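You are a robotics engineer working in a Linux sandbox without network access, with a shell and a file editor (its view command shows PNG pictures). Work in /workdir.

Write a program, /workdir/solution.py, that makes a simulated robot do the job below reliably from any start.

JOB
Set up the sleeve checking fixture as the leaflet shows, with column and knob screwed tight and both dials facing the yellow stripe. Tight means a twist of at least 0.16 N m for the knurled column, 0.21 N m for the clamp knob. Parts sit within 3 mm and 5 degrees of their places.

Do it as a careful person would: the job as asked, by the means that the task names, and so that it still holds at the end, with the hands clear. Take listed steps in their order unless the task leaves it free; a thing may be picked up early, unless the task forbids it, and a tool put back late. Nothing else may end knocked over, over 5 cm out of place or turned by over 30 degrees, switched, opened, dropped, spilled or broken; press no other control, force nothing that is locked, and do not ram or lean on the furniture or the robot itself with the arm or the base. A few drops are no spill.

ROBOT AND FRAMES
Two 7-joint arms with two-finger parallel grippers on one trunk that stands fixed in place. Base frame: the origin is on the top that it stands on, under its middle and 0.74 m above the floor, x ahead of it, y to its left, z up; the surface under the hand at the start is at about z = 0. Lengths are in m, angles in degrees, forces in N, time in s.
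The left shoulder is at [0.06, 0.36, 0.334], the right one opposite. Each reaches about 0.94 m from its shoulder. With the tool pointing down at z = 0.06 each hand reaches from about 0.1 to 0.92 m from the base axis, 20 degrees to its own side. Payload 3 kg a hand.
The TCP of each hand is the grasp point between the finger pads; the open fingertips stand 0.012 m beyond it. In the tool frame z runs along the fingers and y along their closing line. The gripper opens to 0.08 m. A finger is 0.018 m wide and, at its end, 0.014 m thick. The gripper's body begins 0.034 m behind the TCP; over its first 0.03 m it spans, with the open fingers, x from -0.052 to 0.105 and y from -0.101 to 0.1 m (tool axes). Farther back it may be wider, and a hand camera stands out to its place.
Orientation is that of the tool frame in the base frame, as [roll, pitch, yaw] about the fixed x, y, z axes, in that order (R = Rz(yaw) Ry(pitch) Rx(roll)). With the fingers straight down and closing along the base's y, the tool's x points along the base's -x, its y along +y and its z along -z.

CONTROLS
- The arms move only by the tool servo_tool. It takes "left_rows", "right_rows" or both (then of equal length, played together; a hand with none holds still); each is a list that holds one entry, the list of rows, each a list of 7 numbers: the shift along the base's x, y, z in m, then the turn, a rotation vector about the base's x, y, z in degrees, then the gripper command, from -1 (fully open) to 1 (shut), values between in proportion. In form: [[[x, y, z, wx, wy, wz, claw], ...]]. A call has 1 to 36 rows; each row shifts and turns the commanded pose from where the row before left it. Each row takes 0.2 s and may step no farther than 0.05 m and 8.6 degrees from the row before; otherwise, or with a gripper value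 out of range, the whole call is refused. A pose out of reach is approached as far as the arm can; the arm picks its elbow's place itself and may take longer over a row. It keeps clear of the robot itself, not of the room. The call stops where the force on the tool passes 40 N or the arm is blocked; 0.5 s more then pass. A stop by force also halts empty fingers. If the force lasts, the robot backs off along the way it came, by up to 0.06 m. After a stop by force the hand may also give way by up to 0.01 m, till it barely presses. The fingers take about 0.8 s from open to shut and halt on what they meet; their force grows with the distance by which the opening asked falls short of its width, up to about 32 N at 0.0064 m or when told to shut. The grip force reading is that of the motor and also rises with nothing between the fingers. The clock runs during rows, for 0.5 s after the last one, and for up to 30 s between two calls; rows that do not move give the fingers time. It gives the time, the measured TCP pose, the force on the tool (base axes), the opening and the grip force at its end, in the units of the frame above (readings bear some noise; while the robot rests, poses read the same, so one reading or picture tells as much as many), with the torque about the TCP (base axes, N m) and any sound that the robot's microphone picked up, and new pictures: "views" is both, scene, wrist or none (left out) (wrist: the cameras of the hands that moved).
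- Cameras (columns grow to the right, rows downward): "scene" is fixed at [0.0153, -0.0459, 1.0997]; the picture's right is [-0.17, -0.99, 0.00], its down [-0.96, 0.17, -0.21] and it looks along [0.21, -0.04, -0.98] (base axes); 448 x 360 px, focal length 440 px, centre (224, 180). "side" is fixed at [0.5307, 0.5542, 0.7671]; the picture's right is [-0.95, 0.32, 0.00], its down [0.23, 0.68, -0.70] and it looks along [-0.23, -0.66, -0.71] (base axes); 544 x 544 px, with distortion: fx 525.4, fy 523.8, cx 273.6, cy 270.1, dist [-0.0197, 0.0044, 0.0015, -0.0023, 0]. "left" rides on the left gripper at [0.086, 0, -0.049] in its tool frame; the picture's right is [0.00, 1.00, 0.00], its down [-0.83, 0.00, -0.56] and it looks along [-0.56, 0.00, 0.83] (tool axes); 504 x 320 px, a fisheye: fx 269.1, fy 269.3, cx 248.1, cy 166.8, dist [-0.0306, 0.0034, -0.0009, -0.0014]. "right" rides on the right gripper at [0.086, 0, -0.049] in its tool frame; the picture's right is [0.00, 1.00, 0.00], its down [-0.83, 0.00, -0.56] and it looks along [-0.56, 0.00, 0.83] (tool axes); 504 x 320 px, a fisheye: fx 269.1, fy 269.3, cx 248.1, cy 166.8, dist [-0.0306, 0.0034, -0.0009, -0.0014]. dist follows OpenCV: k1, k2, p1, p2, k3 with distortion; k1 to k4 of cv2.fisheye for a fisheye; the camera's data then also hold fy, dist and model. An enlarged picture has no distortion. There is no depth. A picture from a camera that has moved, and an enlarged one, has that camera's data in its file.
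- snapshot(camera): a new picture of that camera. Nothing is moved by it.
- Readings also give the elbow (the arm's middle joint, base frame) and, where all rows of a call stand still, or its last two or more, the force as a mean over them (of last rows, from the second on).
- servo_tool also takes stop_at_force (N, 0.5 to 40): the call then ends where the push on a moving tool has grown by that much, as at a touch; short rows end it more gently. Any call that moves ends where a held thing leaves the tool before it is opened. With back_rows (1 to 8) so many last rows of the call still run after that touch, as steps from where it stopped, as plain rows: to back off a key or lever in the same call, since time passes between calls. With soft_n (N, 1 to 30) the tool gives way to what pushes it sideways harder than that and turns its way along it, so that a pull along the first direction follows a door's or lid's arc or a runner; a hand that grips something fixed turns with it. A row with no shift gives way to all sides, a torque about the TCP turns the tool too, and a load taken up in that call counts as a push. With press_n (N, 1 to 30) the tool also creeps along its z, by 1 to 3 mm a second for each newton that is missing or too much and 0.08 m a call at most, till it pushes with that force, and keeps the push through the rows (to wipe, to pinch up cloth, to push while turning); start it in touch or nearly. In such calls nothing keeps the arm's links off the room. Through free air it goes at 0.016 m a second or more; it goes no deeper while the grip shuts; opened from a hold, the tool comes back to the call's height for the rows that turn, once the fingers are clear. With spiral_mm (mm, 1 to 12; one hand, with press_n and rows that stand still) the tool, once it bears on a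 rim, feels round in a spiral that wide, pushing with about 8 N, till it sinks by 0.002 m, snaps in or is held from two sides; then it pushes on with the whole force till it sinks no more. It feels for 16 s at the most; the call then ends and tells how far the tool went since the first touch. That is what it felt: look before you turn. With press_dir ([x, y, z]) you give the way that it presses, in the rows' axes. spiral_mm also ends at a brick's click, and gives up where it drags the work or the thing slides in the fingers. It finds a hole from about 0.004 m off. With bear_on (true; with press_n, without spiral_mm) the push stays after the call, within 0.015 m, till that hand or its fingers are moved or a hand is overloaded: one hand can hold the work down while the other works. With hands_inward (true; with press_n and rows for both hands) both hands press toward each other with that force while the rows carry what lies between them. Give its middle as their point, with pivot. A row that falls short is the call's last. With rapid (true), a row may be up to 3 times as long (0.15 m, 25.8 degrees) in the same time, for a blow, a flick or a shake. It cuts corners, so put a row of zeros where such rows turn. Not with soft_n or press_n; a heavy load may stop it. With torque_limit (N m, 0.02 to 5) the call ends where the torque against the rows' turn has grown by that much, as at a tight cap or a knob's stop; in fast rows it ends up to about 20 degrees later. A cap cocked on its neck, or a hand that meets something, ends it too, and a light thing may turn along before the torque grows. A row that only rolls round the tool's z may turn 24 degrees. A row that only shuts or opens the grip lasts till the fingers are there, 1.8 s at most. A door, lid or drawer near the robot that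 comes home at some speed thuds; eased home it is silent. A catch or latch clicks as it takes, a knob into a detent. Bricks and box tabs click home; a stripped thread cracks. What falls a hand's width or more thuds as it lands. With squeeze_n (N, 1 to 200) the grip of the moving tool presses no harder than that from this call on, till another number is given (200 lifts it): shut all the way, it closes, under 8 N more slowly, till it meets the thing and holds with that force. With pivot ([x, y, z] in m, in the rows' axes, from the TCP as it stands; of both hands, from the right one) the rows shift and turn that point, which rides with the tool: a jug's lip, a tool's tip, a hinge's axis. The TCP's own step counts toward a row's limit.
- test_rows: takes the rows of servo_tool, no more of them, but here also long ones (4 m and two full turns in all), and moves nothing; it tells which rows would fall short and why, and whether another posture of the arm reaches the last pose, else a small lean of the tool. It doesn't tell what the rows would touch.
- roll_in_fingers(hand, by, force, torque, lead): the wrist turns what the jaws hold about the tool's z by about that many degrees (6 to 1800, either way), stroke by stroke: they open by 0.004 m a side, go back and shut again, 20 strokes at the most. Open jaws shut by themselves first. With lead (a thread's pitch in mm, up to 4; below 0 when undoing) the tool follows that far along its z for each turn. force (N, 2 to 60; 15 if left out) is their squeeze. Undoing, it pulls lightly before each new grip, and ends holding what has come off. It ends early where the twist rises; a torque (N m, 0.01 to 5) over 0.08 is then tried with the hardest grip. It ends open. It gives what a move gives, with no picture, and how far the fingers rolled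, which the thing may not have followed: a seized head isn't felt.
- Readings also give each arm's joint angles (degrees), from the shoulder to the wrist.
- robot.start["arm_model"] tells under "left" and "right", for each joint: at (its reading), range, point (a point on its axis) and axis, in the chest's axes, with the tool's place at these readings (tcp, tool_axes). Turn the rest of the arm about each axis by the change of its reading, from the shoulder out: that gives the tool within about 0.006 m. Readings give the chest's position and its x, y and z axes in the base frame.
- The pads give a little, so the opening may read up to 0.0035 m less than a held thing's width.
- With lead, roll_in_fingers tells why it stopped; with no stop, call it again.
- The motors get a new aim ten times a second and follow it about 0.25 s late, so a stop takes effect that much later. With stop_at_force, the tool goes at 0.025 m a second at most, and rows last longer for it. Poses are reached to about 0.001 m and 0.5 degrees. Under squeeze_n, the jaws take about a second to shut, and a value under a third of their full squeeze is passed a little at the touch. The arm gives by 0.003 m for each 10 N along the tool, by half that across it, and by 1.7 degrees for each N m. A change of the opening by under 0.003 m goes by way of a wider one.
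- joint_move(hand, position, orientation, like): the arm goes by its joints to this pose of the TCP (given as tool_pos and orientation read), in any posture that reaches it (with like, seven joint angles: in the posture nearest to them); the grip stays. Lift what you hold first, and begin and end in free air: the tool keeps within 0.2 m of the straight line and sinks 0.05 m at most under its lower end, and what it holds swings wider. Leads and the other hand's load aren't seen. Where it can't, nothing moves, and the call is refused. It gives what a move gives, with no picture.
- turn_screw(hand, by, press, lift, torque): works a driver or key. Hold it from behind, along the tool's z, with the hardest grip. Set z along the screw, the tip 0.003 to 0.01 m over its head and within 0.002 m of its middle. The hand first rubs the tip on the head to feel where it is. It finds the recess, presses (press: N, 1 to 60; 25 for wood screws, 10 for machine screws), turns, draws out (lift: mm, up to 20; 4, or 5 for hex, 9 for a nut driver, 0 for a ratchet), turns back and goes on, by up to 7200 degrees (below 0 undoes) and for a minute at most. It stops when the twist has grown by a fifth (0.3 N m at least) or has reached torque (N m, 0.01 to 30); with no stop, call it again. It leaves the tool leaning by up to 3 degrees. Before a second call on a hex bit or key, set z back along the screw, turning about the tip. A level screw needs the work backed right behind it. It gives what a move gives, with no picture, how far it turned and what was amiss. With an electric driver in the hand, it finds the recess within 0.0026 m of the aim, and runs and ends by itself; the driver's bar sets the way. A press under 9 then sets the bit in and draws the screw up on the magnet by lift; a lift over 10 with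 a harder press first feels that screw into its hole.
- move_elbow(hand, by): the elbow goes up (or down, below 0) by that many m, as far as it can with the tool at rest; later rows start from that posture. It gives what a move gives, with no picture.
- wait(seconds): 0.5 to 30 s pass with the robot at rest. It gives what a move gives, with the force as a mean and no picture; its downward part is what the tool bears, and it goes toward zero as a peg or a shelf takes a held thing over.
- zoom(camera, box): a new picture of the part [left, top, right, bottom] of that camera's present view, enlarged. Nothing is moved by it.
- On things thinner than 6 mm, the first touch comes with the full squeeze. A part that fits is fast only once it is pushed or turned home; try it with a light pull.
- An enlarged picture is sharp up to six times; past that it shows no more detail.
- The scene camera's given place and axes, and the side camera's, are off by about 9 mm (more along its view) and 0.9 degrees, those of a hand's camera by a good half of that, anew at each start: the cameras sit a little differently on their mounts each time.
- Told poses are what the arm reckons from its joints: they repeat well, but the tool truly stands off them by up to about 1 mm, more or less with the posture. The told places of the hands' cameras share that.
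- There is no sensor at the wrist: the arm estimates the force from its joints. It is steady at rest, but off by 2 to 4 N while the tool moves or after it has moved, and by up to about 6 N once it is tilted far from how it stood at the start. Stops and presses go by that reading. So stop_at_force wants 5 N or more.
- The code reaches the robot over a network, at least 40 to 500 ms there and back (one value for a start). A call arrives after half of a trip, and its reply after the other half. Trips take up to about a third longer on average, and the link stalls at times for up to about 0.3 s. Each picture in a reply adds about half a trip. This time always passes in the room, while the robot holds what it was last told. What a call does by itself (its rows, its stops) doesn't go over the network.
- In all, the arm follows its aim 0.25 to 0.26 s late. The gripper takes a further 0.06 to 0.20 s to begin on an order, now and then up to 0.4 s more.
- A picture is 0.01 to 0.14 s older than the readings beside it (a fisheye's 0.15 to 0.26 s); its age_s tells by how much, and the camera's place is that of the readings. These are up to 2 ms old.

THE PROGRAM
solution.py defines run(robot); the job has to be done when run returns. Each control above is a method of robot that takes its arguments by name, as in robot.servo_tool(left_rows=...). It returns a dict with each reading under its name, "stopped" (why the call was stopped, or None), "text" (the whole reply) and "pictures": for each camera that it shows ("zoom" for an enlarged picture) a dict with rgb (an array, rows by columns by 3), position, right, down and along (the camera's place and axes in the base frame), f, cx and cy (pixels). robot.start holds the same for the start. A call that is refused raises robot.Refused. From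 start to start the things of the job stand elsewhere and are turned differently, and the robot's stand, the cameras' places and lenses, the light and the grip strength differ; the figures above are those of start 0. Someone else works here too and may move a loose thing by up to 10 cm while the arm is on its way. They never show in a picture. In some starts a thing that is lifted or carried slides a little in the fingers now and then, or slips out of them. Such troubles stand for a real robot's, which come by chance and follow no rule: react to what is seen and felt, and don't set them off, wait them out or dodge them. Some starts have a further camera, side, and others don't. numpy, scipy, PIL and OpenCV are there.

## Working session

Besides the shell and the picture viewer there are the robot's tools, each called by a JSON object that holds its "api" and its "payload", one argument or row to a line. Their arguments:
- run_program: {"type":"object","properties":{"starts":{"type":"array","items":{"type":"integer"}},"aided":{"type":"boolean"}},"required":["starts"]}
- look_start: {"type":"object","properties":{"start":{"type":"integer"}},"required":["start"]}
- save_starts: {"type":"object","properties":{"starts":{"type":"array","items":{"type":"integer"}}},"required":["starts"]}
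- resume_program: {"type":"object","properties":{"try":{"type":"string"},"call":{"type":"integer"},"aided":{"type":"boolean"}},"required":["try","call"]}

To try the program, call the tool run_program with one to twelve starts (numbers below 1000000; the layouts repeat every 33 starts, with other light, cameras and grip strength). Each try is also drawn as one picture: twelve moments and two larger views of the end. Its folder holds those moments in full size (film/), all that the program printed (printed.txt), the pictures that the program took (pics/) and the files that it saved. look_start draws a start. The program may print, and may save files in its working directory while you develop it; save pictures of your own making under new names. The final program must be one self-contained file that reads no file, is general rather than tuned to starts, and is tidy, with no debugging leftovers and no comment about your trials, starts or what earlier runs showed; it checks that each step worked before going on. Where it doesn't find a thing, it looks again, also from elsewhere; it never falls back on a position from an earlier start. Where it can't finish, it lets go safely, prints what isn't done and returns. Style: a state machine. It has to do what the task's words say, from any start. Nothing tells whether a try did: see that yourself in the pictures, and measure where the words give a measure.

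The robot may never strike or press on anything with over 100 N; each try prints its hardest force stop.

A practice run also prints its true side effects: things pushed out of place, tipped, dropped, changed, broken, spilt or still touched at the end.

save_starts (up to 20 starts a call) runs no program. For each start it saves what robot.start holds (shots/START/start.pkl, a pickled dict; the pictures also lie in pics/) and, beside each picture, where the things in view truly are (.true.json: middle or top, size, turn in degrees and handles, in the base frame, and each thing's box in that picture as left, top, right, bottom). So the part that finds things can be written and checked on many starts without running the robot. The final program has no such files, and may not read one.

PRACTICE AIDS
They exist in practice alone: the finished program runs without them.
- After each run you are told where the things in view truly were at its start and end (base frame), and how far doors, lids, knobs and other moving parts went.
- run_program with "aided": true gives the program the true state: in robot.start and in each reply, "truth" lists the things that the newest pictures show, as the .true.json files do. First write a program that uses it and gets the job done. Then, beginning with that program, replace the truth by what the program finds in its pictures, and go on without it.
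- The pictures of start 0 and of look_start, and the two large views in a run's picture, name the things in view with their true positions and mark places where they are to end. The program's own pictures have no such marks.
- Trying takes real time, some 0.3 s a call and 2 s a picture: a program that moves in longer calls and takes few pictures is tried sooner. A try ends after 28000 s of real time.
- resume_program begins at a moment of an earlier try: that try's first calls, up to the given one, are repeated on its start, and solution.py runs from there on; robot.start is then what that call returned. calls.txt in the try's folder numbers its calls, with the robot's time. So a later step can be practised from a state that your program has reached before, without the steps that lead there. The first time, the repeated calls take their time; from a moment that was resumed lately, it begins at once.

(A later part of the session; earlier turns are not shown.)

```bash
cd /workdir; cat src/j_plan.py
```

```text
# ---------------------------------------------------------------- planning a move of a part

HOVER_HEIGHT = 0.128
STAND_OFF = 45 * MM
TILTS = (0, 10, 20, 30, 36, 42, 48, 54, 60, 66, 72, 80, 90, 105, 120, 128, 135, 143, 152, 160, 180)

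# Where a part may be gripped: width in mm, turns of the closing line about the part's z, the greatest tilt about
# that line, heights or points between the pads in mm, and an extra cost
GRIP_SPOTS = {
    "button": [(14, (0,), 180, (18.5, 21.5), 0)],
    "spigot": [(37.2, (0,), 180, (23.5, 29), 0)],
    "column": [(26, (0,), 135, (52, 40, 25), 0)],
    "pillar": [(20, (0,), 135, (62, 48, 35), 0)],
    "sleeve": [(56, (0,), 180, (15, 22), 0)],
    "washer": [(26, (0,), 90, (4.5, 6.8), 0)],
    "knob": [(33, (0,), 180, (9.5, 13.5), 0)],
    "bush": [(20, (0,), 180, (15.5, 18), 0)],
    "bridge": [(28, (90,), 48, [(0, y, 6), (0, y, 9.5)], abs(y) / 9) for y in (0, 14, -14, 36, -36, 56, -56)],
    "dial": [(44, (0, 180), 135, (DIAL_CENTRE,), 0), (18, (90, 270), 60, (DIAL_CENTRE + 8,), 0)],
}

# The points of the pads that may meet the part, as x and z of the tool in mm
PAD_POINTS = [(x, z) for x in (0, -4, 4) for z in (3, 6.5, 9)]
PAD_POINTS_STRAIGHT, PAD_POINTS_TILTED = [(0, 5), (0, 8), (0, 9.6)], [(-6.5, 9.8), (6.5, 9.8)]

# The tilts at which a part may be let go on the table so that it comes to stand or to lie
RESTING_TILTS = {"button": (0, 90, 105, 120), "spigot": (0, 90, 102, 112), "column": (0, 90), "pillar": (0, 90),
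                 "sleeve": (0, 15, 30, 90, 100, 108), "washer": (0, 20, 40), "knob": (0, 15, 30, 90, 102, 112),
                 "bush": (0, 12, 90, 105, 115), "bridge": (0, 60), "dial": (90, 75)}


@dataclass(eq=False)
class Grip:
    """A way to hold a part: the tool's pose in the part's frame, and its tilt from the part's axis."""
    tool: np.ndarray
    width: float
    tilt: float
    cost: float


def grip_families(kind):
    """The grips of a part in families of one direction each, the best families first."""
    families = []
    for width, spins, most, spots, extra in GRIP_SPOTS[kind]:
        tilts = {sign * tilt for tilt in TILTS if tilt <= most for sign in (-1, 1)}
        points = [MM * (spot * Z if np.isscalar(spot) else np.array(spot)) for spot in spots]
        for spin, tilt in itertools.product(spins, tilts):
            direction = turn(Z, spin) @ turn(Y, tilt) @ TOOL_DOWN
            on_pad = PAD_POINTS + (PAD_POINTS_TILTED if tilt else PAD_POINTS_STRAIGHT)
            cost = extra + (5 + abs(tilt) / 15 if tilt else 0)
            family = [Grip(pose(point, direction) @ pose(-MM * np.array([x, 0, z])), width * MM, tilt,
                           cost + 1.2 * rank + abs(x) * (0.15 if tilt else 0.6) + 0.035 * (z - 3) ** 2)
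                      for rank, point in enumerate(points) for x, z in on_pad]
            families.append(sorted(family, key=lambda grip: grip.cost))
    return sorted(families, key=lambda family: family[0].cost)


GRIPS = {kind: grip_families(kind) for kind in GRIP_SPOTS}


def equivalents(kind, T):
    """The poses in which the part fills the same room in the same way."""
    if kind == "dial":
        return T[None]
    if kind == "bridge":
        return np.concatenate([T @ SPINS[::12], T @ flipped(kind) @ SPINS[::12]])
    T = pose(T[:3, 3], axes(T[:3, 2], Z + 0.01 * X))
    return np.concatenate([T @ SPINS, T @ flipped(kind) @ SPINS]) if kind == "washer" else T @ SPINS


@cache
def hand_skin(opening):
    """Points on the hand, corners and edges mostly first, and the distance that each is to keep."""
    parts = [(solid, 5 * MM, 1.5 * MM) for solid in fingers(opening)] + [(solid, 9 * MM, 3.5 * MM) for solid in PALM]
    rows = []
    for solid, spacing, margin in parts:
        points = solid.skin(spacing)
        faces = (np.abs(solid.local(points).T) > solid.half - 1e-9).sum(axis=1)
        rows.append(np.column_stack([points, np.full(len(points), margin), 0.15 ** faces * (faces < 3)]))
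    skin = np.vstack(rows)
    skin = skin[clearance(PALM, skin[:, None, :3]) > -1 * MM]
    skin = skin[np.argsort(skin[:, 4] * np.random.default_rng(0).random(len(skin)))]
    return skin[:, :3], skin[:, 3]


def raised(poses, height):
    poses = np.array(poses)
    poses[..., 2, 3] += height
    return poses


def backed_off(tools, by=STAND_OFF):
    return tools @ pose(-by * Z)


def hovering(tools, balls=HAND_BALLS, least=0.03):
    """The poses above these in which the hand clears all that stands about on the table."""
    lowest = (tools[..., 2, :3] @ balls[:, :3].T - balls[:, 3]).min(axis=-1) + tools[..., 2, 3]
    return raised(tools, np.maximum(HOVER_HEIGHT - lowest, least))


def gaps_of_hand(solids, tools, opening):
    """How much room the hand has to spare at each tool pose, up to 6 mm."""
    points, margins = hand_skin(round(opening, 4))
    gaps = clearance(solids, apply_all(tools, points[:150]), margins[:150], 6 * MM)
    if (gaps > 0).any():
        gaps[gaps > 0] = clearance(solids, apply_all(tools[gaps > 0], points), margins, 6 * MM)
    return gaps


def tightness(solids, tools, opening, way_out):
    """A cost for how near the hand comes to the solids at these tool poses and leaving them; infinite if too near."""
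    costs = np.where(gaps_of_hand(solids, tools, opening) > 0, 0.0, np.inf)
    for by in (6 * MM, 20 * MM):
        free = np.isfinite(costs)
        if free.any():
            gaps = gaps_of_hand(solids, way_out(tools[free], by), opening)
            costs[free] += np.where(gaps > 0, (1 - gaps / (6 * MM)) ** 2, np.inf)
    return costs


def stances(hand, paths, obstacles):
    """For paths of tool poses that end in free air: the best posture at that end, and its cost."""
    q, costs = hand.arm.postures(paths[0])
    count, ways = costs.shape
    q, costs = q.reshape(-1, 7), (costs + hand.reluctance(paths[0])[:, None]).ravel()
    for stage, tools in enumerate(paths):
        live = np.flatnonzero(np.isfinite(costs))
        if len(live) and stage:
            moved, reached = hand.arm.solve(tools[live // ways], q[live], 14, 0.05)
            costs[live] += np.where(reached & (np.abs(moved - q[live]).max(axis=1) < 0.9), hand.arm.strain(moved),
                                    np.inf) / len(paths)
            q[live] = moved
        if len(live):
            room = clearance(obstacles, *hand.arm.balls(q[live], HAND_BALLS[:None if tools is paths[-1] else 0]))
            costs[live] += np.where(room > 8 * MM, 40 * np.maximum(0, 0.03 - room), np.inf)
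    best = costs.reshape(count, ways).argmin(axis=1) + ways * np.arange(count)
    return q[best], costs[best]


@dataclass
class Site:
    """Where a part is taken or left: its possible poses there, and what else is about."""
    shape: Shape
    poses: np.ndarray
    solids: list
    taking: bool = False
    depth: float = 0.0
    drop: float = 0.0
    costs: np.ndarray | float = 0.0
    known: dict = field(default_factory=dict)

    def path(self, tools, grip):
        """From these poses of the tool out to free air."""
        if self.taking:
            return [tools, backed_off(tools), hovering(backed_off(tools))]
        return [tools, hovering(tools, loaded_hand(self.shape, inverse(grip.tool)), self.depth + 0.03)]

    def has_room(self, family):
        """For each pose, whether some grip of the family may have room here."""
        if family[0] not in self.known:
            tools = raised(self.poses @ np.array([grip.tool for grip in family])[:, None], self.drop)
            points, margins = hand_skin(round(family[0].width + 5 * MM, 4))
            room = tools[..., 2, 2] < (-0.3 if self.taking else 0.1)
            room &= (tools[..., 2, :3] @ points.T - margins).min(axis=-1) + tools[..., 2, 3] > 0
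            if room.any():
                room[room] = clearance(self.solids, apply_all(tools[room], points[:150]), margins[:150], MM) > 0
            self.known[family[0]] = room.any(axis=0)
        return self.known[family[0]]

    def reach(self, hand, family, obstacles):
        """For each pose, the cost of the arm's reaching it with a grip of this family."""
        if (hand, family[0]) not in self.known:
            costs, live = np.full(len(self.poses), np.inf), self.has_room(family)
            if live.any():
                costs[live] = stances(hand, self.path(self.poses[live] @ family[0].tool, family[0]), obstacles)[1]
            self.known[hand, family[0]] = costs + self.costs
        return self.known[hand, family[0]]

    def best_way(self, grip, costs):
        """The cost, the tool's pose and the opening of the best way to work here with this grip."""
        best = (np.inf, None, None)
        ways = ([(0.0, slack, cost) for slack, cost in ((8 * MM, 0), (4.5 * MM, 1), (2.5 * MM, 2.5))] if self.taking
                else [(drop, 3 * MM, 600 * drop) for drop in np.arange(0, self.drop + 0.1 * MM, 1.5 * MM)])
        for drop, slack, cost in ways:
            live = np.flatnonzero(costs + cost < best[0])
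            if len(live):
                tools = raised(self.poses[live] @ grip.tool, drop)
                totals = costs[live] + cost + tightness(self.solids, tools, grip.width + 2 * slack,
                                                        backed_off if self.taking else raised)
                if totals.min() < best[0]:
                    best = totals.min(), tools[totals.argmin()], grip.width + 2 * slack
        return best


@dataclass
class Move:
    """A planned move: the tool's poses at the taking and the leaving, and the opening on the way in."""
    hand: Hand
    grip: Grip
    taking: np.ndarray
    opening: float
    target: Site
    leaving: np.ndarray
    cost: float
    failures: int = 0


def in_contact(thing, T, others, heights, slack):
    """The other parts that this one, at pose T, would run into on its way straight up."""
    points = apply(T, thing.shape.skin) + np.array(heights)[:, None, None] * Z
    return [other for other in others if other is not thing and clearance(other.solids(), points).min() < slack]


def taking_site(cell, thing, ignoring=()):
    return Site(thing.shape, equivalents(thing.kind, thing.pose), cell.solids(but=ignoring) + cell.bounds(), True)


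def arm_manages(move, source, obstacles):
    """Whether the arm can follow both ends of the move with this very grip, and get from one to the other."""
    hand, grip = move.hand, move.grip
    (start, one), (goal, other) = (stances(hand, site.path(tool[None], grip), obstacles)
                                   for site, tool in ((source, move.taking), (move.target, move.leaving)))
    carried = loaded_hand(source.shape, inverse(grip.tool))
    return np.isfinite(one + other).all() and Wayfinder(hand, start[0], goal[0], obstacles + [CLUTTER], carried).route()


def plan_move(cell, thing, source, target, families=None, ignoring=()):
    """The best way to take the thing from the source to the target with one grip, or None."""
    obstacles = {hand: cell.obstacles(hand, but=[thing, *ignoring]) for hand in cell.hands}
    best, least = None, np.inf
    for family, hand in itertools.product(families or GRIPS[thing.kind], cell.hands):
        if least < 1.2 * family[0].cost + 2:
            break
        if not (source.has_room(family).any() and target.has_room(family).any()):
            continue
        from_costs = source.reach(hand, family, obstacles[hand]) + 0.7 * cell.is_parked(hand)
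        if not np.isfinite(from_costs).any():
            continue
        to_costs = target.reach(hand, family, obstacles[hand])
        for grip in family:
            if grip.cost + from_costs.min() + to_costs.min() < least:
                from_cost, taking, opening = source.best_way(grip, from_costs)
                cost, leaving, _ = target.best_way(grip, to_costs + from_cost + grip.cost)
                move = Move(hand, grip, taking, opening, target, leaving, cost)
                if cost < least and arm_manages(move, source, obstacles[hand]):
                    best, least = move, cost
    return best


def free_spots(cell, thing, hands):
    """Bare places on the table with room round them, the handiest first; chance varies the choice a little."""
    spots = np.array([(x, y, 0.004) for x in np.arange(0.16, 0.56, 0.02) for y in np.arange(-0.6, 0.61, 0.02)])
    spots = spots[[cell.on_table(spot, thing.shape.radius + 0.05) for spot in spots]]
    solids = [solid for solid in cell.solids(but=[thing]) if solid is not TABLE]
    room = clearance(solids, spots[:, None], thing.shape.radius, 0.1)
    from_feet = {hand: np.linalg.norm(spots - hand.arm.points[0] * [1, 1, 0], axis=1) for hand in cell.hands}
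    costs = (np.linalg.norm(spots - thing.middle, axis=1) - 8 * room
             + 4 * np.maximum(0, 0.38 - np.min(list(from_feet.values()), axis=0))
             + 8 * np.maximum(0, np.min([from_feet[hand] for hand in hands], axis=0) - 0.62))
    chosen = []
    for k in np.argsort(costs + cell.hands[0].random.uniform(0, 0.15, len(costs))):
        if room[k] > 0.012 and len(chosen) < 3 and all(distance(spots[k], other) > 0.1 for other in chosen):
            chosen.append(spots[k] * [1, 1, 0])
    return chosen


def poses_on_table(shape, spot, rotations):
    rise = -min(((shape.skin - shape.middle) @ rotation[2]).min() for rotation in rotations)
    return np.concatenate([pose(spot + rise * Z) @ SPINS @ pose(-R @ shape.middle, R) for R in rotations])


def either_side(tilt):
    return [turn(Y, tilt), turn(Y, -tilt)] if tilt else [np.eye(3)]


def costs_of_lying(cell, thing, spot, solids):
    """For each way to lie at a spot: how far from along its axis the part can then be gripped, and how awkwardly."""
    site = Site(thing.shape, poses_on_table(thing.shape, spot, either_side(90)), solids, True)
    costs = np.full(len(site.poses), 40.0)
    families = (family for family in GRIPS[thing.kind] if site.has_room(family).any())
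    for family, hand in itertools.product(itertools.islice(families, 4), cell.hands):
        reach = site.reach(hand, family, cell.obstacles(hand, but=[thing]))
        costs = np.minimum(costs, reach + abs(family[0].tilt) / 3)
    if thing.kind != "dial":
        costs = np.minimum(costs, np.roll(costs.reshape(2, -1)[::-1], len(SPINS) // 2, axis=1).ravel())
    return costs


def resting_sites(cell, thing, hands, as_held=None):
    """Sites at which the part may be left on the table: standing before lying, flat before leaning, last as held."""
    shape, on_its_head = thing.shape, angle(thing.pose[:3, 2], Z) > 135
    spots, solids = free_spots(cell, thing, hands), cell.solids(but=[thing]) + cell.bounds()
    tilts = [tilt for tilt in RESTING_TILTS[thing.kind] if tilt <= 90 or on_its_head]
    tall = np.ptp(shape.skin[:, 2]) > 0.02
    for tilt, spot in itertools.product([tilt for tilt in tilts if tilt < 45], spots):
        yield Site(shape, poses_on_table(shape, spot, either_side(tilt)), solids,
                   drop=(1.5 if tall and not tilt else 6) * MM)
    if max(tilts) > 45:
        rated = sorted(((costs_of_lying(cell, thing, spot, solids), spot) for spot in spots), key=lambda v: v[0].min())
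        for tilt, (costs, spot) in itertools.product([tilt for tilt in tilts if tilt > 45], rated):
            yield Site(shape, poses_on_table(shape, spot, either_side(tilt)), solids, drop=6 * MM,
                       costs=costs - costs.min())
    for spot in spots if as_held is not None else ():
        poses = poses_on_table(shape, spot, [as_held[:3, :3]])
        yield Site(shape, poses, solids, drop=6 * MM, costs=2 * (1 + poses[:, 0, 2]))


def plan_setting_down(cell, thing):
    source = taking_site(cell, thing)
    moves = (plan_move(cell, thing, source, target) for target in resting_sites(cell, thing, cell.hands))
    return next(filter(None, moves), None) or plan_makeshift(cell, thing)


def pinch_lines(shape):
    """The ways to pinch a solid of a part: the closing line's turn, the width, and the limits of the point pinched."""
    for solid in shape.solids:
        insets = 1.5 * MM + Z * np.clip(solid.half - 7 * MM, 0, 2.5 * MM)
        (x, y, z), widths = solid.half - insets, 2 * solid.half
        yield solid, turn(Z, 90), widths[0], (0, -y * (not solid.round), -z), (0, y * (not solid.round), z)
        low, high = ((0.75 * x, 0, 0), (x, 0, 0)) if solid.round else ((-x, -y, 0), (x, y, 0))
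        yield solid, turn(X, 90), widths[2], low, high


def makeshift_grips(cell, thing, solid, line, width, low, high):
    """Finds by trial pinches of this kind for which the hand has room; each with its tool pose and opening.

    A trial holds the point pinched, the spin about the solid's axis, the tilt about the closing line, two small
    turns off that line which the part gives way to, the point of the pad, and the play beside each finger.
    """
    least = np.r_[low, -np.pi * solid.round, -np.pi, -0.26, -0.26, -7.5 * MM, 0, 2.5 * MM]
    most = np.r_[high, np.pi * solid.round, np.pi, 0.26, 0.26, 7.5 * MM, 10.5 * MM, 9 * MM]
    points, margins = hand_skin(round(width, 4))
    outward = np.outer(np.sign(points[:, 1]) * (margins == margins.min()), Y)
    solids, random = cell.solids() + cell.bounds(), cell.hands[0].random

    def tools(trials, skewed=True):
        spin, tilt, skew = (Rotation.from_rotvec(trials[:, columns] @ np.array(about)).as_matrix()
                            for columns, about in (([3], [Z]), ([4], [Y]), ([5, 6], [skewed * X, skewed * Z])))
        T = np.tile(np.eye(4), (len(trials), 1, 1))
        T[:, :3, :3] = spin @ line @ tilt @ skew
        T[:, :3, 3] = (spin @ trials[:, :3, None] - T[:, :3, :3:2] @ trials[:, 7:9, None])[..., 0]
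        return solid.pose @ T

    def rate(trials, count):
        """The room to spare, and a cost for an unsure hold."""
        T = thing.pose @ tools(trials)
        skin = apply_all(T, points[:count] + trials[:, 9, None, None] * outward[:count])
        leeway = np.max([np.minimum(0.2 * hand.arm.roughly_in_reach(T), hand.room_by_stands(skin[:, :200]) - 0.2 * MM)
                         for hand in cell.hands], axis=0)
        gaps = np.min([clearance(solids, skin, margins[:count], 2.5 * MM), -0.05 * (T[:, 2, 2] + 0.3), leeway], axis=0)
        off_middle = np.linalg.norm(apply(solid.pose, trials[:, :3]) - thing.shape.middle, axis=1)
        return gaps, (100 * np.abs(trials[:, 7]) + 200 * np.maximum(trials[:, 8] - 6 * MM, 0) + 25 * off_middle
                      + 3 * np.hypot(trials[:, 5], trials[:, 6]) - 800 * gaps - 2000 * np.minimum(gaps, 0))

    trials = random.uniform(least, most, (3000, len(least)))
    trials = trials[np.argsort(rate(trials, 150)[1])[:60]]
    gaps, costs = rate(trials, 500)
    for stride in np.geomspace(0.25, 0.02, 70):
        steps = stride * random.normal(size=trials.shape) * (random.random(trials.shape) < 0.4)
        tried = np.clip(trials + steps * np.minimum(most - least, 1.0), least, most)
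        new_gaps, new_costs = rate(tried, 500)
        better = new_costs < costs
        trials[better], gaps[better], costs[better] = tried[better], new_gaps[better], new_costs[better]
        worst, good = costs.argmax(), random.choice(np.argsort(costs)[:12])
        if gaps[worst] < 0:
            trials[worst], gaps[worst], costs[worst] = trials[good], gaps[good], costs[good]
    return [(Grip(tool, width, 0.0, cost), thing.pose @ taking, width + 2 * trial[9]) for trial, tool, taking, gap, cost
            in zip(trials, tools(trials, False), tools(trials), *rate(trials, None)) if gap > 0]


def plan_makeshift(cell, thing):
    """A move that gets a part out of a tight place by whatever can be pinched of it, or None."""
    source, options = taking_site(cell, thing), []
    obstacles = {hand: cell.obstacles(hand, but=[thing]) for hand in cell.hands}
    found = [option for pinch in pinch_lines(thing.shape) if 7.5 * MM < pinch[2] < 60 * MM
             for option in makeshift_grips(cell, thing, *pinch)]
    for hand in cell.hands if found else ():
        reach = stances(hand, source.path(np.array([option[1] for option in found]), None), obstacles[hand])[1]
        options += [(cost + grip.cost, hand, grip, taking, opening) for cost, (grip, taking, opening)
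                    in zip(reach, found) if np.isfinite(cost)]
    for cost, hand, grip, taking, opening in sorted(options, key=lambda option: option[0])[:12]:
        if gaps_of_hand(source.solids, np.array([backed_off(taking, by) for by in (6 * MM, 20 * MM)]), opening).min() > -MM:
            for target in resting_sites(cell, thing, [hand], taking @ inverse(grip.tool)):
                leaving = target.best_way(grip, target.reach(hand, [grip], obstacles[hand]))[1]
                move = Move(hand, grip, taking, opening, target, leaving, cost)
                if leaving is not None and arm_manages(move, source, obstacles[hand]):
                    return move
    return None


def dragging_path(starts, ends):
    """From the ends of drags back to their starts, and out to free air."""
    return [ends, starts, backed_off(raised(starts, 5 * MM)), hovering(backed_off(starts))]


def plan_dragging(cell, thing):
    """A move that sets the shut fingertips on a part and draws it out into the open, or None."""
    skin = apply(thing.pose, thing.shape.skin)
    top = skin[skin[:, 2] > skin[:, 2].max() - 1.5 * MM].mean(axis=0)
    solids = [solid for solid in cell.solids(but=[thing]) + cell.bounds() if solid is not TABLE]
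    ways = [span * MM * heading(degrees) for span in (20, 30, 40) for degrees in range(0, 360, 15)]
    ways = [way for way in ways if cell.on_table(top + way, thing.shape.radius + 0.02)
            and clearance(solids, skin + np.linspace(way / 4, way, 4)[:, None] + 3 * MM * Z).min() > 1.5 * MM]
    ways.sort(key=lambda way: -clearance(solids, (top + way + 0.06 * Z)[None], 0, 0.2))
    leans = [turn(Y, tilt) @ TOOL_DOWN for tilt in range(-66, 67, 2)]
    tips = MM * np.array([(-9 * np.sign(R[2, 0].round(3)), 0, 12) for R in leans])
    tools = np.concatenate([pose(top) @ SPINS @ pose(-R @ tip, R) for R, tip in zip(leans, tips)])
    for way in ways[:4]:
        ends = pose(way) @ tools
        tight = sum(tightness(solids + [TABLE], raised(each, -2 * MM), 0.0, raised) for each in (tools, ends))
        free, moves = np.isfinite(tight), []
        for hand in cell.hands if free.any() else ():
            path = dragging_path(tools[free], ends[free])
            costs = (tight[free] + stances(hand, path, cell.obstacles(hand, but=[thing]))[1]
                     + hand.reluctance(tools[free]) + 4 * tools[free, 2, 2])
            k = costs.argmin()
            moves += [Move(hand, None, tools[free][k], 0.0, None, ends[free][k], costs[k])] * bool(costs[k] < np.inf)
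        if moves:
            return min(moves, key=lambda move: move.cost)
    return None


def plan_leaving(cell, hand, site):
    """The tool's pose for leaving the held part at this site, held as it now is, or None."""
    grip = Grip(inverse(hand.hold), hand.held_width, 0.0, 0.0)
    turns = np.linalg.norm(rotation_vector((site.poses @ grip.tool)[:, :3, :3] @ hand.tool[:3, :3].T), axis=1)
    return site.best_way(grip, site.reach(hand, [grip], cell.obstacles(hand)) + 3 * turns)[1]


def plan_turning(cell, dial, facing):
    """The best way to grip a standing dial by its faces and turn it on the spot to this rotation, or None."""
    source = taking_site(cell, dial)
    others = cell.solids(but=[dial])
    short_way = np.degrees(rotation_vector(facing @ dial.pose[:3, :3].T)[2])
    families = [family for family in GRIPS["dial"] if family[0].width < 0.03 and family[0].tilt == 0]
    moves = []
    for hand, family, degrees in itertools.product(cell.hands, families, (short_way, short_way - 360 * np.sign(short_way))):
        for grip in family[:6]:
            tools = np.array([dial.pose @ pose(rotation=turn(Z, part * degrees)) @ grip.tool
                              for part in np.linspace(1, 0, 9)])
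            path = [*tools[:-1, None], *source.path(tools[-1:], grip)]
            cost = stances(hand, path, cell.obstacles(hand))[1]
            cost += tightness(others, tools, grip.width + 6 * MM, raised).max()
            cost, taking, opening = source.best_way(grip, cost + grip.cost + abs(degrees) / 90 + cell.is_parked(hand))
            if taking is not None:
                moves.append((Move(hand, grip, taking, opening, source, tools[0], cost), path, degrees))
                break
    return min(moves, key=lambda option: option[0].cost, default=None)
```

```bash
cd /workdir; cat src/f_hand.py src/g_cell.py
```

```text
# ---------------------------------------------------------------- moving a hand

TRAVEL_MARGIN = 0.02
OWN_STAND_MARGIN, OTHER_STAND_MARGIN = 20.5 * MM, 27 * MM
AIM_BELOW_AXIS = 10
HAND_CORNERS = np.vstack([solid.skin(25 * MM) for solid in PALM + fingers(FULL_OPENING / 2)])


class Setback(Exception):
    """A move did not go as planned; the job takes stock and tries again."""


class Slip(Setback):
    def __init__(self, thing, place):
        super().__init__(f"the {thing.kind} slipped out of the fingers")
        self.thing, self.place = thing, place


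def loaded_hand(shape, hold):
    """Balls that cover the hand and a part that it holds."""
    return np.vstack([HAND_BALLS, np.column_stack([apply(hold, shape.balls[:, :3]), shape.balls[:, 3]])])


class Hand:
    """One arm with its gripper and camera."""

    def __init__(self, name, robot, readings):
        self.name, self.robot, self.readings = name, robot, readings
        self.arm = Arm(readings["arm_model"][name], np.array(readings["chest position"]))
        camera = robot.start["pictures"][name]
        self.calibration, self.drift = Calibration(), np.zeros(3)
        self.mount = pose(CAMERA_ON_TOOL, self.tool[:3, :3].T @ camera_pose(camera)[:3, :3])
        self.lens = camera["f"], np.array([camera["cx"], camera["cy"]]), np.array(camera["rgb"].shape[1::-1])
        self.asked_opening = self.opening
        self.held, self.hold, self.held_width = None, None, 0.0
        self.stand, self.other_stand = self.arm.stand(), []
        self.shunned = []
        self.random = np.random.default_rng(0)

    def reading(self, name):
        return self.readings[f"{self.name}_{name}"]

    @property
    def tool(self):
        rotation = Rotation.from_euler("xyz", self.reading("orientation"), degrees=True)
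        return pose(self.reading("tool_pos") + self.calibration.offset + self.drift, rotation.as_matrix())

    @property
    def posture(self):
        return np.radians(self.reading("joint angles"))

    @property
    def opening(self):
        return self.reading("finger_gap")

    def solids(self):
        return self.arm.links(self.posture) + [solid.moved(self.tool) for solid in PALM + fingers(self.opening)]

    def call(self, control, **arguments):
        reply = getattr(self.robot, control)(**arguments)
        self.readings.update(reply)
        if self.held and ("left the tool" in (reply["stopped"] or "") or not self.pinches(self.held_width)):
            lost, self.held = self.held, None
            raise Slip(lost, self.tool[:3, 3])
        return reply

    def play(self, steps, **options):
        """Plays rows of shifts and turns with the opening last asked for."""
        claw = float(np.clip(1 - 2 * self.asked_opening / FULL_OPENING, -1, 1))
        rows = [[*map(float, step), claw] for step in steps]
        return self.call("servo_tool", **{f"{self.name}_rows": [rows]}, **options)

    def slide(self, goal, stride=0.03, twist=7.0, **options):
        """Moves the tool straight toward a pose; returns why it was stopped, if it was."""
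        here = self.tool
        way = np.r_[goal[:3, 3] - here[:3, 3], np.degrees(rotation_vector(goal[:3, :3] @ here[:3, :3].T))]
        count = int(max(np.linalg.norm(way[:3]) / stride, np.linalg.norm(way[3:]) / twist)) + 1
        for done in range(0, count, 36):
            stopped = self.play([way / count] * min(36, count - done), **options)["stopped"]
            if stopped:
                return stopped
        return None

    def creep(self, goal, force=14):
        """Slides slowly through what should be free air."""
        stopped = self.slide(goal, stop_at_force=force)
        if stopped or not self.at(goal):
            raise Setback(f"the {self.name} hand was held up: {stopped}")

    def at(self, goal, shift=3 * MM, degrees=2.5):
        miss = inverse(goal) @ self.tool
        return np.linalg.norm(miss[:3, 3]) < shift and np.linalg.norm(rotation_vector(miss[:3, :3])) < np.radians(degrees)

    def set_opening(self, opening, **options):
        self.asked_opening = opening
        self.play([np.zeros(6)], **options)

    def pinches(self, width):
        return self.opening > 0.85 * width - 1.5 * MM

    def twists(self, count):
        """Turns the tool clockwise by small steps; returns the twist on it at rest after each."""
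        return [self.play([np.r_[0, 0, 0, 0, 0, -2]])[f"{self.name}_wrist_torque"][2] for _ in range(count)]

    def tighten(self):
        """Grips what stands between the open fingers and turns it on as hard as they can; returns the twist it bore."""
        opening, lacking = self.opening, 110 - self.arm.roll_left(self.posture)
        if lacking > 0:
            self.slide(self.tool @ pose(rotation=turn(Z, -lacking)), twist=20)
        self.set_opening(0.0, squeeze_n=200)
        self.play([np.r_[0, 0, 0, 0, 0, -4]] * 12)
        loaded = self.twists(14)
        self.set_opening(opening)
        idle = self.twists(8)
        log('    tighten', round(np.mean(sorted(loaded)[-6:]) - np.mean(idle), 2), loaded, idle)  #dev
        return np.mean(sorted(loaded)[-6:]) - np.mean(idle)

    def swing(self, q):
        """Goes to a posture by the joints or, if that is refused and the way is short, by the tool. Else False."""
        goal = self.arm.chain(q[None])[2][0]
        orientation = Rotation.from_matrix(goal[:3, :3]).as_euler("xyz", degrees=True)
        try:
            stopped = self.call("joint_move", hand=self.name, position=goal[:3, 3].tolist(),
                                orientation=orientation.tolist(), like=np.degrees(q).tolist())["stopped"]
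        except self.robot.Refused:
            if np.abs(q - self.posture).max() > 0.4:
                return False
            stopped = self.slide(goal, stop_at_force=20)
        if stopped or not self.at(goal, 10 * MM, 5):
            raise Setback(f"the {self.name} arm did not arrive: {stopped}")
        return True

    def carried_balls(self):
        return HAND_BALLS if self.held is None else loaded_hand(self.held.shape, self.hold)

    def room_by_stands(self, points):
        """How much nearer to the arms' stands the robot would let these points of the hand come, up to 10 mm."""
        return np.minimum(clearance(self.stand, points, OWN_STAND_MARGIN, 10 * MM),
                          clearance(self.other_stand, points, OTHER_STAND_MARGIN, 10 * MM))

    def reluctance(self, tools):
        """A cost for tool poses close to the arms' stands, or like one at which something went wrong."""
        gaps = self.room_by_stands(apply_all(tools, HAND_CORNERS))
        failures = np.zeros(len(tools))
        for T in self.shunned:
            alike = np.einsum("nij,ij->n", tools[:, :3, :3], T[:3, :3]) > 1 + 2 * np.cos(np.radians(20))
            failures += alike & (np.linalg.norm(tools[:, :3, 3] - T[:3, 3], axis=1) < 0.02)
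        return np.where((gaps > 0) & (failures < 2), 500 * (10 * MM - gaps) + 6 * failures, np.inf)

    def follow(self, route):
        """Goes through the postures in legs so short that the tool keeps near a straight line."""
        along = np.linspace(0, 1, 9)[:, None]
        ahead = list(route)
        for _ in range(60):
            start = self.posture
            path = self.arm.chain(start + along * (ahead[0] - start))[2][:, :3, 3]
            off_line = np.linalg.norm(path - (path[0] + along * (path[-1] - path[0])), axis=1).max()
            straight = off_line < 0.12 and path[:, 2].min() > path[[0, -1], 2].min() - 0.03
            ahead = ahead[1:] if straight and self.swing(ahead[0]) else [(start + ahead[0]) / 2, *ahead]
            if not ahead:
                return
        raise Setback(f"the {self.name} arm finds no way")

    def viewing_pose(self, target, span, yaw, elevation):
        """The tool pose from which the camera sees the target at this distance, heading and angle of dip."""
        ray = self.mount[:3, :3] @ turn(X, -AIM_BELOW_AXIS) @ Z
        rotation = turn(Z, yaw) @ turn(Y, elevation - 90 + angle(ray, Z)) @ TOOL_DOWN
        return pose(target - rotation @ (span * ray + self.mount[:3, 3]), rotation)

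    def picture(self, target, radius, blockers):
        """An enlarged picture of a ball round the target, once the arm has come to rest.

        The camera's told place also corrects the tool's, which drifts a little with the posture.
        """
        self.call("wait", seconds=0.5)
        f, centre, size = self.lens
        p = apply(inverse(self.tool @ self.mount @ self.calibration.mount_fix), target)
        half = np.clip(f * np.arctan(radius / np.linalg.norm(p)), 42, size.min() / 2)
        middle = np.clip(centre + f * np.radians(angle(p, Z)) * unit(p[:2]), half, size - half)
        reply = self.robot.zoom(camera=self.name, box=np.rint([*middle - half, *middle + half]).astype(int).tolist())
        picture = Picture(reply["pictures"]["zoom"], self.calibration, blockers)
        self.drift += picture.told[:3, 3] + self.calibration.offset - apply(self.tool, CAMERA_ON_TOOL)
        return picture


class Wayfinder:
    """Looks for a free way between two postures by growing branches from both. Near them it may be tight."""

    def __init__(self, hand, start, goal, solids, carried):
        self.hand, self.solids, self.carried = hand, solids, carried
        self.ends = np.array([start, goal])
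        self.at_ends = self.room(self.ends) - 5 * MM

    def room(self, q):
        return clearance(self.solids, *self.hand.arm.balls(q, self.carried))

    def advance(self, one, other):
        """Where the straight way from one posture to the other has to end, and whether that is at the other."""
        q = np.linspace(one, other, int(np.abs(other - one).max() / 0.07) + 3)
        near_ends = (self.at_ends + 0.035 * np.linalg.norm(q[:, None] - self.ends, axis=2)).min(axis=1)
        blocked = np.flatnonzero(self.room(q) < np.minimum(near_ends, TRAVEL_MARGIN))
        return (q[max(blocked[0] - 2, 0)], False) if len(blocked) else (other, True)

    def vias(self, scatter, count=160):
        """Free postures beside and above the direct way, with the tool pointing down; the shortest detours first."""
        arm, random, (start, goal) = self.hand.arm, self.hand.random, self.ends
        q = start + np.clip(random.uniform(-0.2, 1.2, (count, 1)), 0, 1) * (goal - start)
        tools = arm.chain(q)[2]
        tools[:, :3, 3] += (random.uniform(0.1, scatter, (count, 1))
                            * random.normal([0.03, 0, 0.15], [0.12, 0.12, 0.06], (count, 3)))
        q = arm.solve(tools, q + random.normal(0, 0.5 * (scatter - 1), q.shape), 12)[0]
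        q = q[(self.room(q) > TRAVEL_MARGIN) & (arm.chain(q)[2][:, 2, 2] < 0.1)]
        return q[np.argsort(np.linalg.norm(q - start, axis=1) + np.linalg.norm(q - goal, axis=1))]

    def extend(self, branches, via):
        """Grows a branch toward a posture; returns it if it gets there."""
        nearest = min(branches, key=lambda branch: distance(branch[-1], via))
        for branch in [branches[0]] + [nearest] * (nearest is not branches[0]):
            end, arrived = self.advance(branch[-1], via)
            if arrived or (branch is nearest and distance(end, branch[-1]) > 0.25):
                branches.append([*branch, end])
            if arrived:
                return branches[-1]
        return None

    def route(self):
        """The postures to go through after the start, or None."""
        start, goal = self.ends
        if self.advance(start, goal)[1]:
            return [goal]
        trees = [[start]], [[goal]]
        for via in itertools.chain.from_iterable(map(self.vias, (1, 1.3, 1.6, 2))):
            out, home = (self.extend(branches, via) for branches in trees)
            if out and home:
                return self.shortened(out + home[-2::-1])
        return None

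    def shortened(self, way):
        ahead = next((k for k in range(len(way) - 1, 1, -1) if self.advance(way[0], way[k])[1]), 1)
        return [way[ahead], *self.shortened(way[ahead:])] if len(way) > 1 else []


# ---------------------------------------------------------------- the work cell

TABLE = box((-300, 1200), (-1000, 1000), (-100, 0))
CAMERA_POLE = [cylinder(55, (0, 110), (-10, 0)), box((-70, 60), (-35, 35), (60, 110)), cylinder(30, (0, 1100), (-15, 0))]
CLUTTER = box((-300, 1200), (-1000, 1000), (-100, 105))
UNEXPLORED = [box((0, 310), (-1000, 1000), (-400, 0)).moved(pose(0.53 * X) @ LEAFLET_SLOPE),
              box((660, 1200), (-1000, 1000), (0, 1200))]


@dataclass(eq=False)
class Thing:
    kind: str
    pose: np.ndarray
    score: float = 0.0
    fitted: bool = False
    mishaps: int = 0
    shifts: int = 0

    @property
    def shape(self):
        return SHAPES[self.kind]

    @property
    def middle(self):
        return apply(self.pose, self.shape.middle)

    @property
    def doubtful(self):
        """Whether it may not be there at all: it was faintly seen, or has often foiled the hand."""
        return not self.fitted and (self.score < FAIR_FIT or self.mishaps > 2)

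    def solids(self):
        return self.shape.placed(self.pose)


@dataclass(eq=False)
class Seat:
    """A part's place on the base, in mm: how deep it goes onto what receives it, and how far it may fall home."""
    kind: str
    place: tuple
    receiver: str
    depth: float
    drop: float = 0.0
    twist: float = 0.0
    pose: np.ndarray | None = None
    filled_by: Thing | None = None
    tries: int = 0

    def height_of(self, thing):
        """How far above its home a part is that has entered this seat; infinite if it hasn't."""
        off = thing.middle - apply(self.pose, thing.shape.middle)
        entered = (thing.kind == self.kind and np.linalg.norm(off[:2]) < 4 * MM and -3 < off[2] / MM < self.depth
                   and lean(thing.pose) < 8 and (thing.pose[2, 2] > 0 or self.kind in ("bridge", "washer")))
        return off[2] if entered else np.inf


def seats_on(base):
    """The seats in the leaflet's order."""
    stud, bushes = BASE_HOLES["stud"], (BUSH_SPACING, -BUSH_SPACING)
    seats = [*(Seat("button", (*hole, 9), "base", 13, 7.5) for hole in BASE_HOLES["rest"]),
             Seat("spigot", (*BASE_HOLES["centre"], 9), "base", 13, 4.5),
             Seat("column", (*stud, 22), "base", 14, twist=0.16),
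             Seat("pillar", (*BASE_HOLES["pillar"], 9), "base", 13, 1.5),
             Seat("sleeve", (0, 0, 33), "spigot", 10, 3),
             Seat("bridge", (0, 0, 80), "column", 31, 3),
             Seat("washer", (*stud, 92), "column", 19, 9),
             Seat("knob", (*stud, 100), "column", 11, twist=0.21),
             *(Seat("bush", (0, y, 81), "bridge", 11, 4.5) for y in bushes),
             *(Seat("dial", (0, y, 64), "bush", 37, 9) for y in bushes)]
    for seat in seats:
        seat.pose = base.pose @ pose(MM * np.array(seat.place))
    return seats


class Cell:
    """Both arms and all that is known of the table. One arm works while the other is parked."""

    def __init__(self, robot):
        readings = dict(robot.start)
        self.hands = [Hand(name, robot, readings) for name in ("left", "right")]
        self.things, self.seats, self.outline = [], [], None
        self.fixed = [TABLE, *CAMERA_POLE, *self.hands[0].stand, *self.hands[1].stand]
        for hand in self.hands:
            hand.other_stand = self.other(hand).stand
        self.parking = {hand: self.parking_posture(hand) for hand in self.hands}

    @staticmethod
    def parking_posture(hand):
        foot = hand.arm.points[0] * [1, 1, 0]
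        outward = 25 * np.sign(foot[1])
        q, strain = hand.arm.postures(pose(foot + 0.33 * heading(outward) + 0.45 * Z, turn(Z, outward) @ TOOL_DOWN)[None])
        return q[0, strain.argmin()]

    def other(self, hand):
        return self.hands[hand is self.hands[0]]

    def of_kind(self, *kinds):
        return [thing for thing in self.things if thing.kind in kinds]

    def loose_parts(self):
        return [thing for thing in self.things if thing.shape.loose and not thing.fitted]

    def open_seats(self, kind):
        return [seat for seat in self.seats if seat.kind == kind and seat.filled_by is None]

    def forget(self, thing):
        self.things = [other for other in self.things if other is not thing]

    def on_table(self, point, margin=5 * MM):
        return cv2.pointPolygonTest(self.outline, (float(point[0]), float(point[1])), True) > margin

    def solids(self, but=()):
        """The things on the table and the robot's fixed parts."""
        held = [hand.held for hand in self.hands]
        return self.fixed + [solid for thing in self.things if thing not in but and thing not in held
                             for solid in thing.solids()]

    def bounds(self):
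        """The room behind the leaflet is out of bounds."""
        for leaflet in self.of_kind("leaflet"):
            return [box(((leaflet.pose[0, 3] + 0.105) / MM, 1200), (-1000, 1000), (0, 1200))]
        return UNEXPLORED

    def obstacles(self, hand, but=()):
        """All that this hand must keep off once the other one is parked."""
        other = self.other(hand)
        parked = self.parking[other]
        tool = other.arm.chain(parked[None])[2][0]
        return (self.solids(but) + self.bounds() + other.arm.links(parked)
                + [solid.moved(tool) for solid in PALM + fingers(FULL_OPENING)])

    def is_parked(self, hand):
        return np.abs(hand.posture - self.parking[hand]).max() < 0.2

    def park(self, hand):
        if not self.is_parked(hand):
            self.go(hand, self.parking[hand], self.solids() + self.bounds() + self.other(hand).solids())

    def travel(self, hand, q):
        self.park(self.other(hand))
        self.go(hand, q, self.obstacles(hand))

    @staticmethod
    def go(hand, q, obstacles):
        route = Wayfinder(hand, hand.posture, q, obstacles + [CLUTTER], hand.carried_balls()).route()
        if route is None:
            raise Setback(f"no free way for the {hand.name} arm")
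        hand.follow(route)

    def picture(self, hand, target, radius):
        picture = hand.picture(target, radius, [solid for each in self.hands for solid in each.solids()])
        self.explain(picture)
        return picture

    def explain(self, picture):
        for board in self.of_kind("pin block", "parts board"):
            picture.claim(board.shape, board.pose)

    def viewpoints(self, hand, target, span, elevations, apart_from, subject):
        """Postures from which this hand sees the target, each with its cost."""
        choices = list(itertools.product(range(0, 360, 30), elevations))
        tools = np.array([hand.viewing_pose(target, span, yaw, elevation) for yaw, elevation in choices])
        eyes = (tools @ hand.mount)[:, :3, 3]
        costs = np.array([2.5 * elevations.index(elevation) for _, elevation in choices])
        costs += 40 * np.maximum(0, 0.08 - tools[:, 0, 3])
        for picture in apart_from:
            costs += [0.3 * max(0.0, 40 - angle(eye - target, picture.eye - target)) for eye in eyes]
        obstacles = self.obstacles(hand, but=[subject])
        spots = target + 0.012 * np.array([X, Y, -X, -Y]) + 0.004 * Z
        for solid in obstacles:
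            costs += 3 * (solid.hides(spots, eyes[:, None]) & (solid.gap(spots) > 0)).sum(axis=1)
        q, strain = hand.arm.postures(tools)
        costs = costs[:, None] + strain + 0.6 * np.abs(q - hand.posture).max(axis=2) + 1.5 * self.is_parked(hand)
        q, costs = q.reshape(-1, 7), costs.ravel()
        costs[clearance(obstacles + [CLUTTER], *hand.arm.balls(q, HAND_BALLS)) < TRAVEL_MARGIN] = np.inf
        best = costs.reshape(strain.shape).argmin(axis=1) + strain.shape[1] * np.arange(len(tools))
        return [(costs[k], hand, q[k]) for k in best if np.isfinite(costs[k])]

    def look(self, target, radius, span=0.28, elevations=(80, 62), apart_from=(), subject=None, hands=None):
        """A picture of the target from the best free viewpoint; the first elevations are preferred."""
        hands = hands or [hand for hand in self.hands if distance(target, hand.arm.points[0]) < 1.0]
        views = []
        for extra in (0, 1, 2):
            views += [(cost + 2 * extra, hand, q) for each in hands for cost, hand, q in
                      self.viewpoints(each, target, span + 0.08 * extra, elevations, apart_from, subject)]
            views.sort(key=lambda view: view[0])
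            if views and views[0][0] < 6 + 2 * extra:
                break
        for _, hand, q in views[:6]:
            try:
                self.travel(hand, q)
            except Setback:
                continue
            return self.picture(hand, target, radius)
        return None

    def rise(self):
        """Takes both hands straight up, then back from the table's far edge, and parks them."""
        for hand in self.hands:
            hand.slide(shifted(hand.tool, Z * max(0.0, 0.36 - hand.tool[2, 3])))
            hand.slide(shifted(hand.tool, X * min(0.0, 0.5 - hand.tool[0, 3])))
        for hand in sorted(self.hands, key=lambda each: distance(each.posture, self.parking[each])):
            self.park(hand)
```

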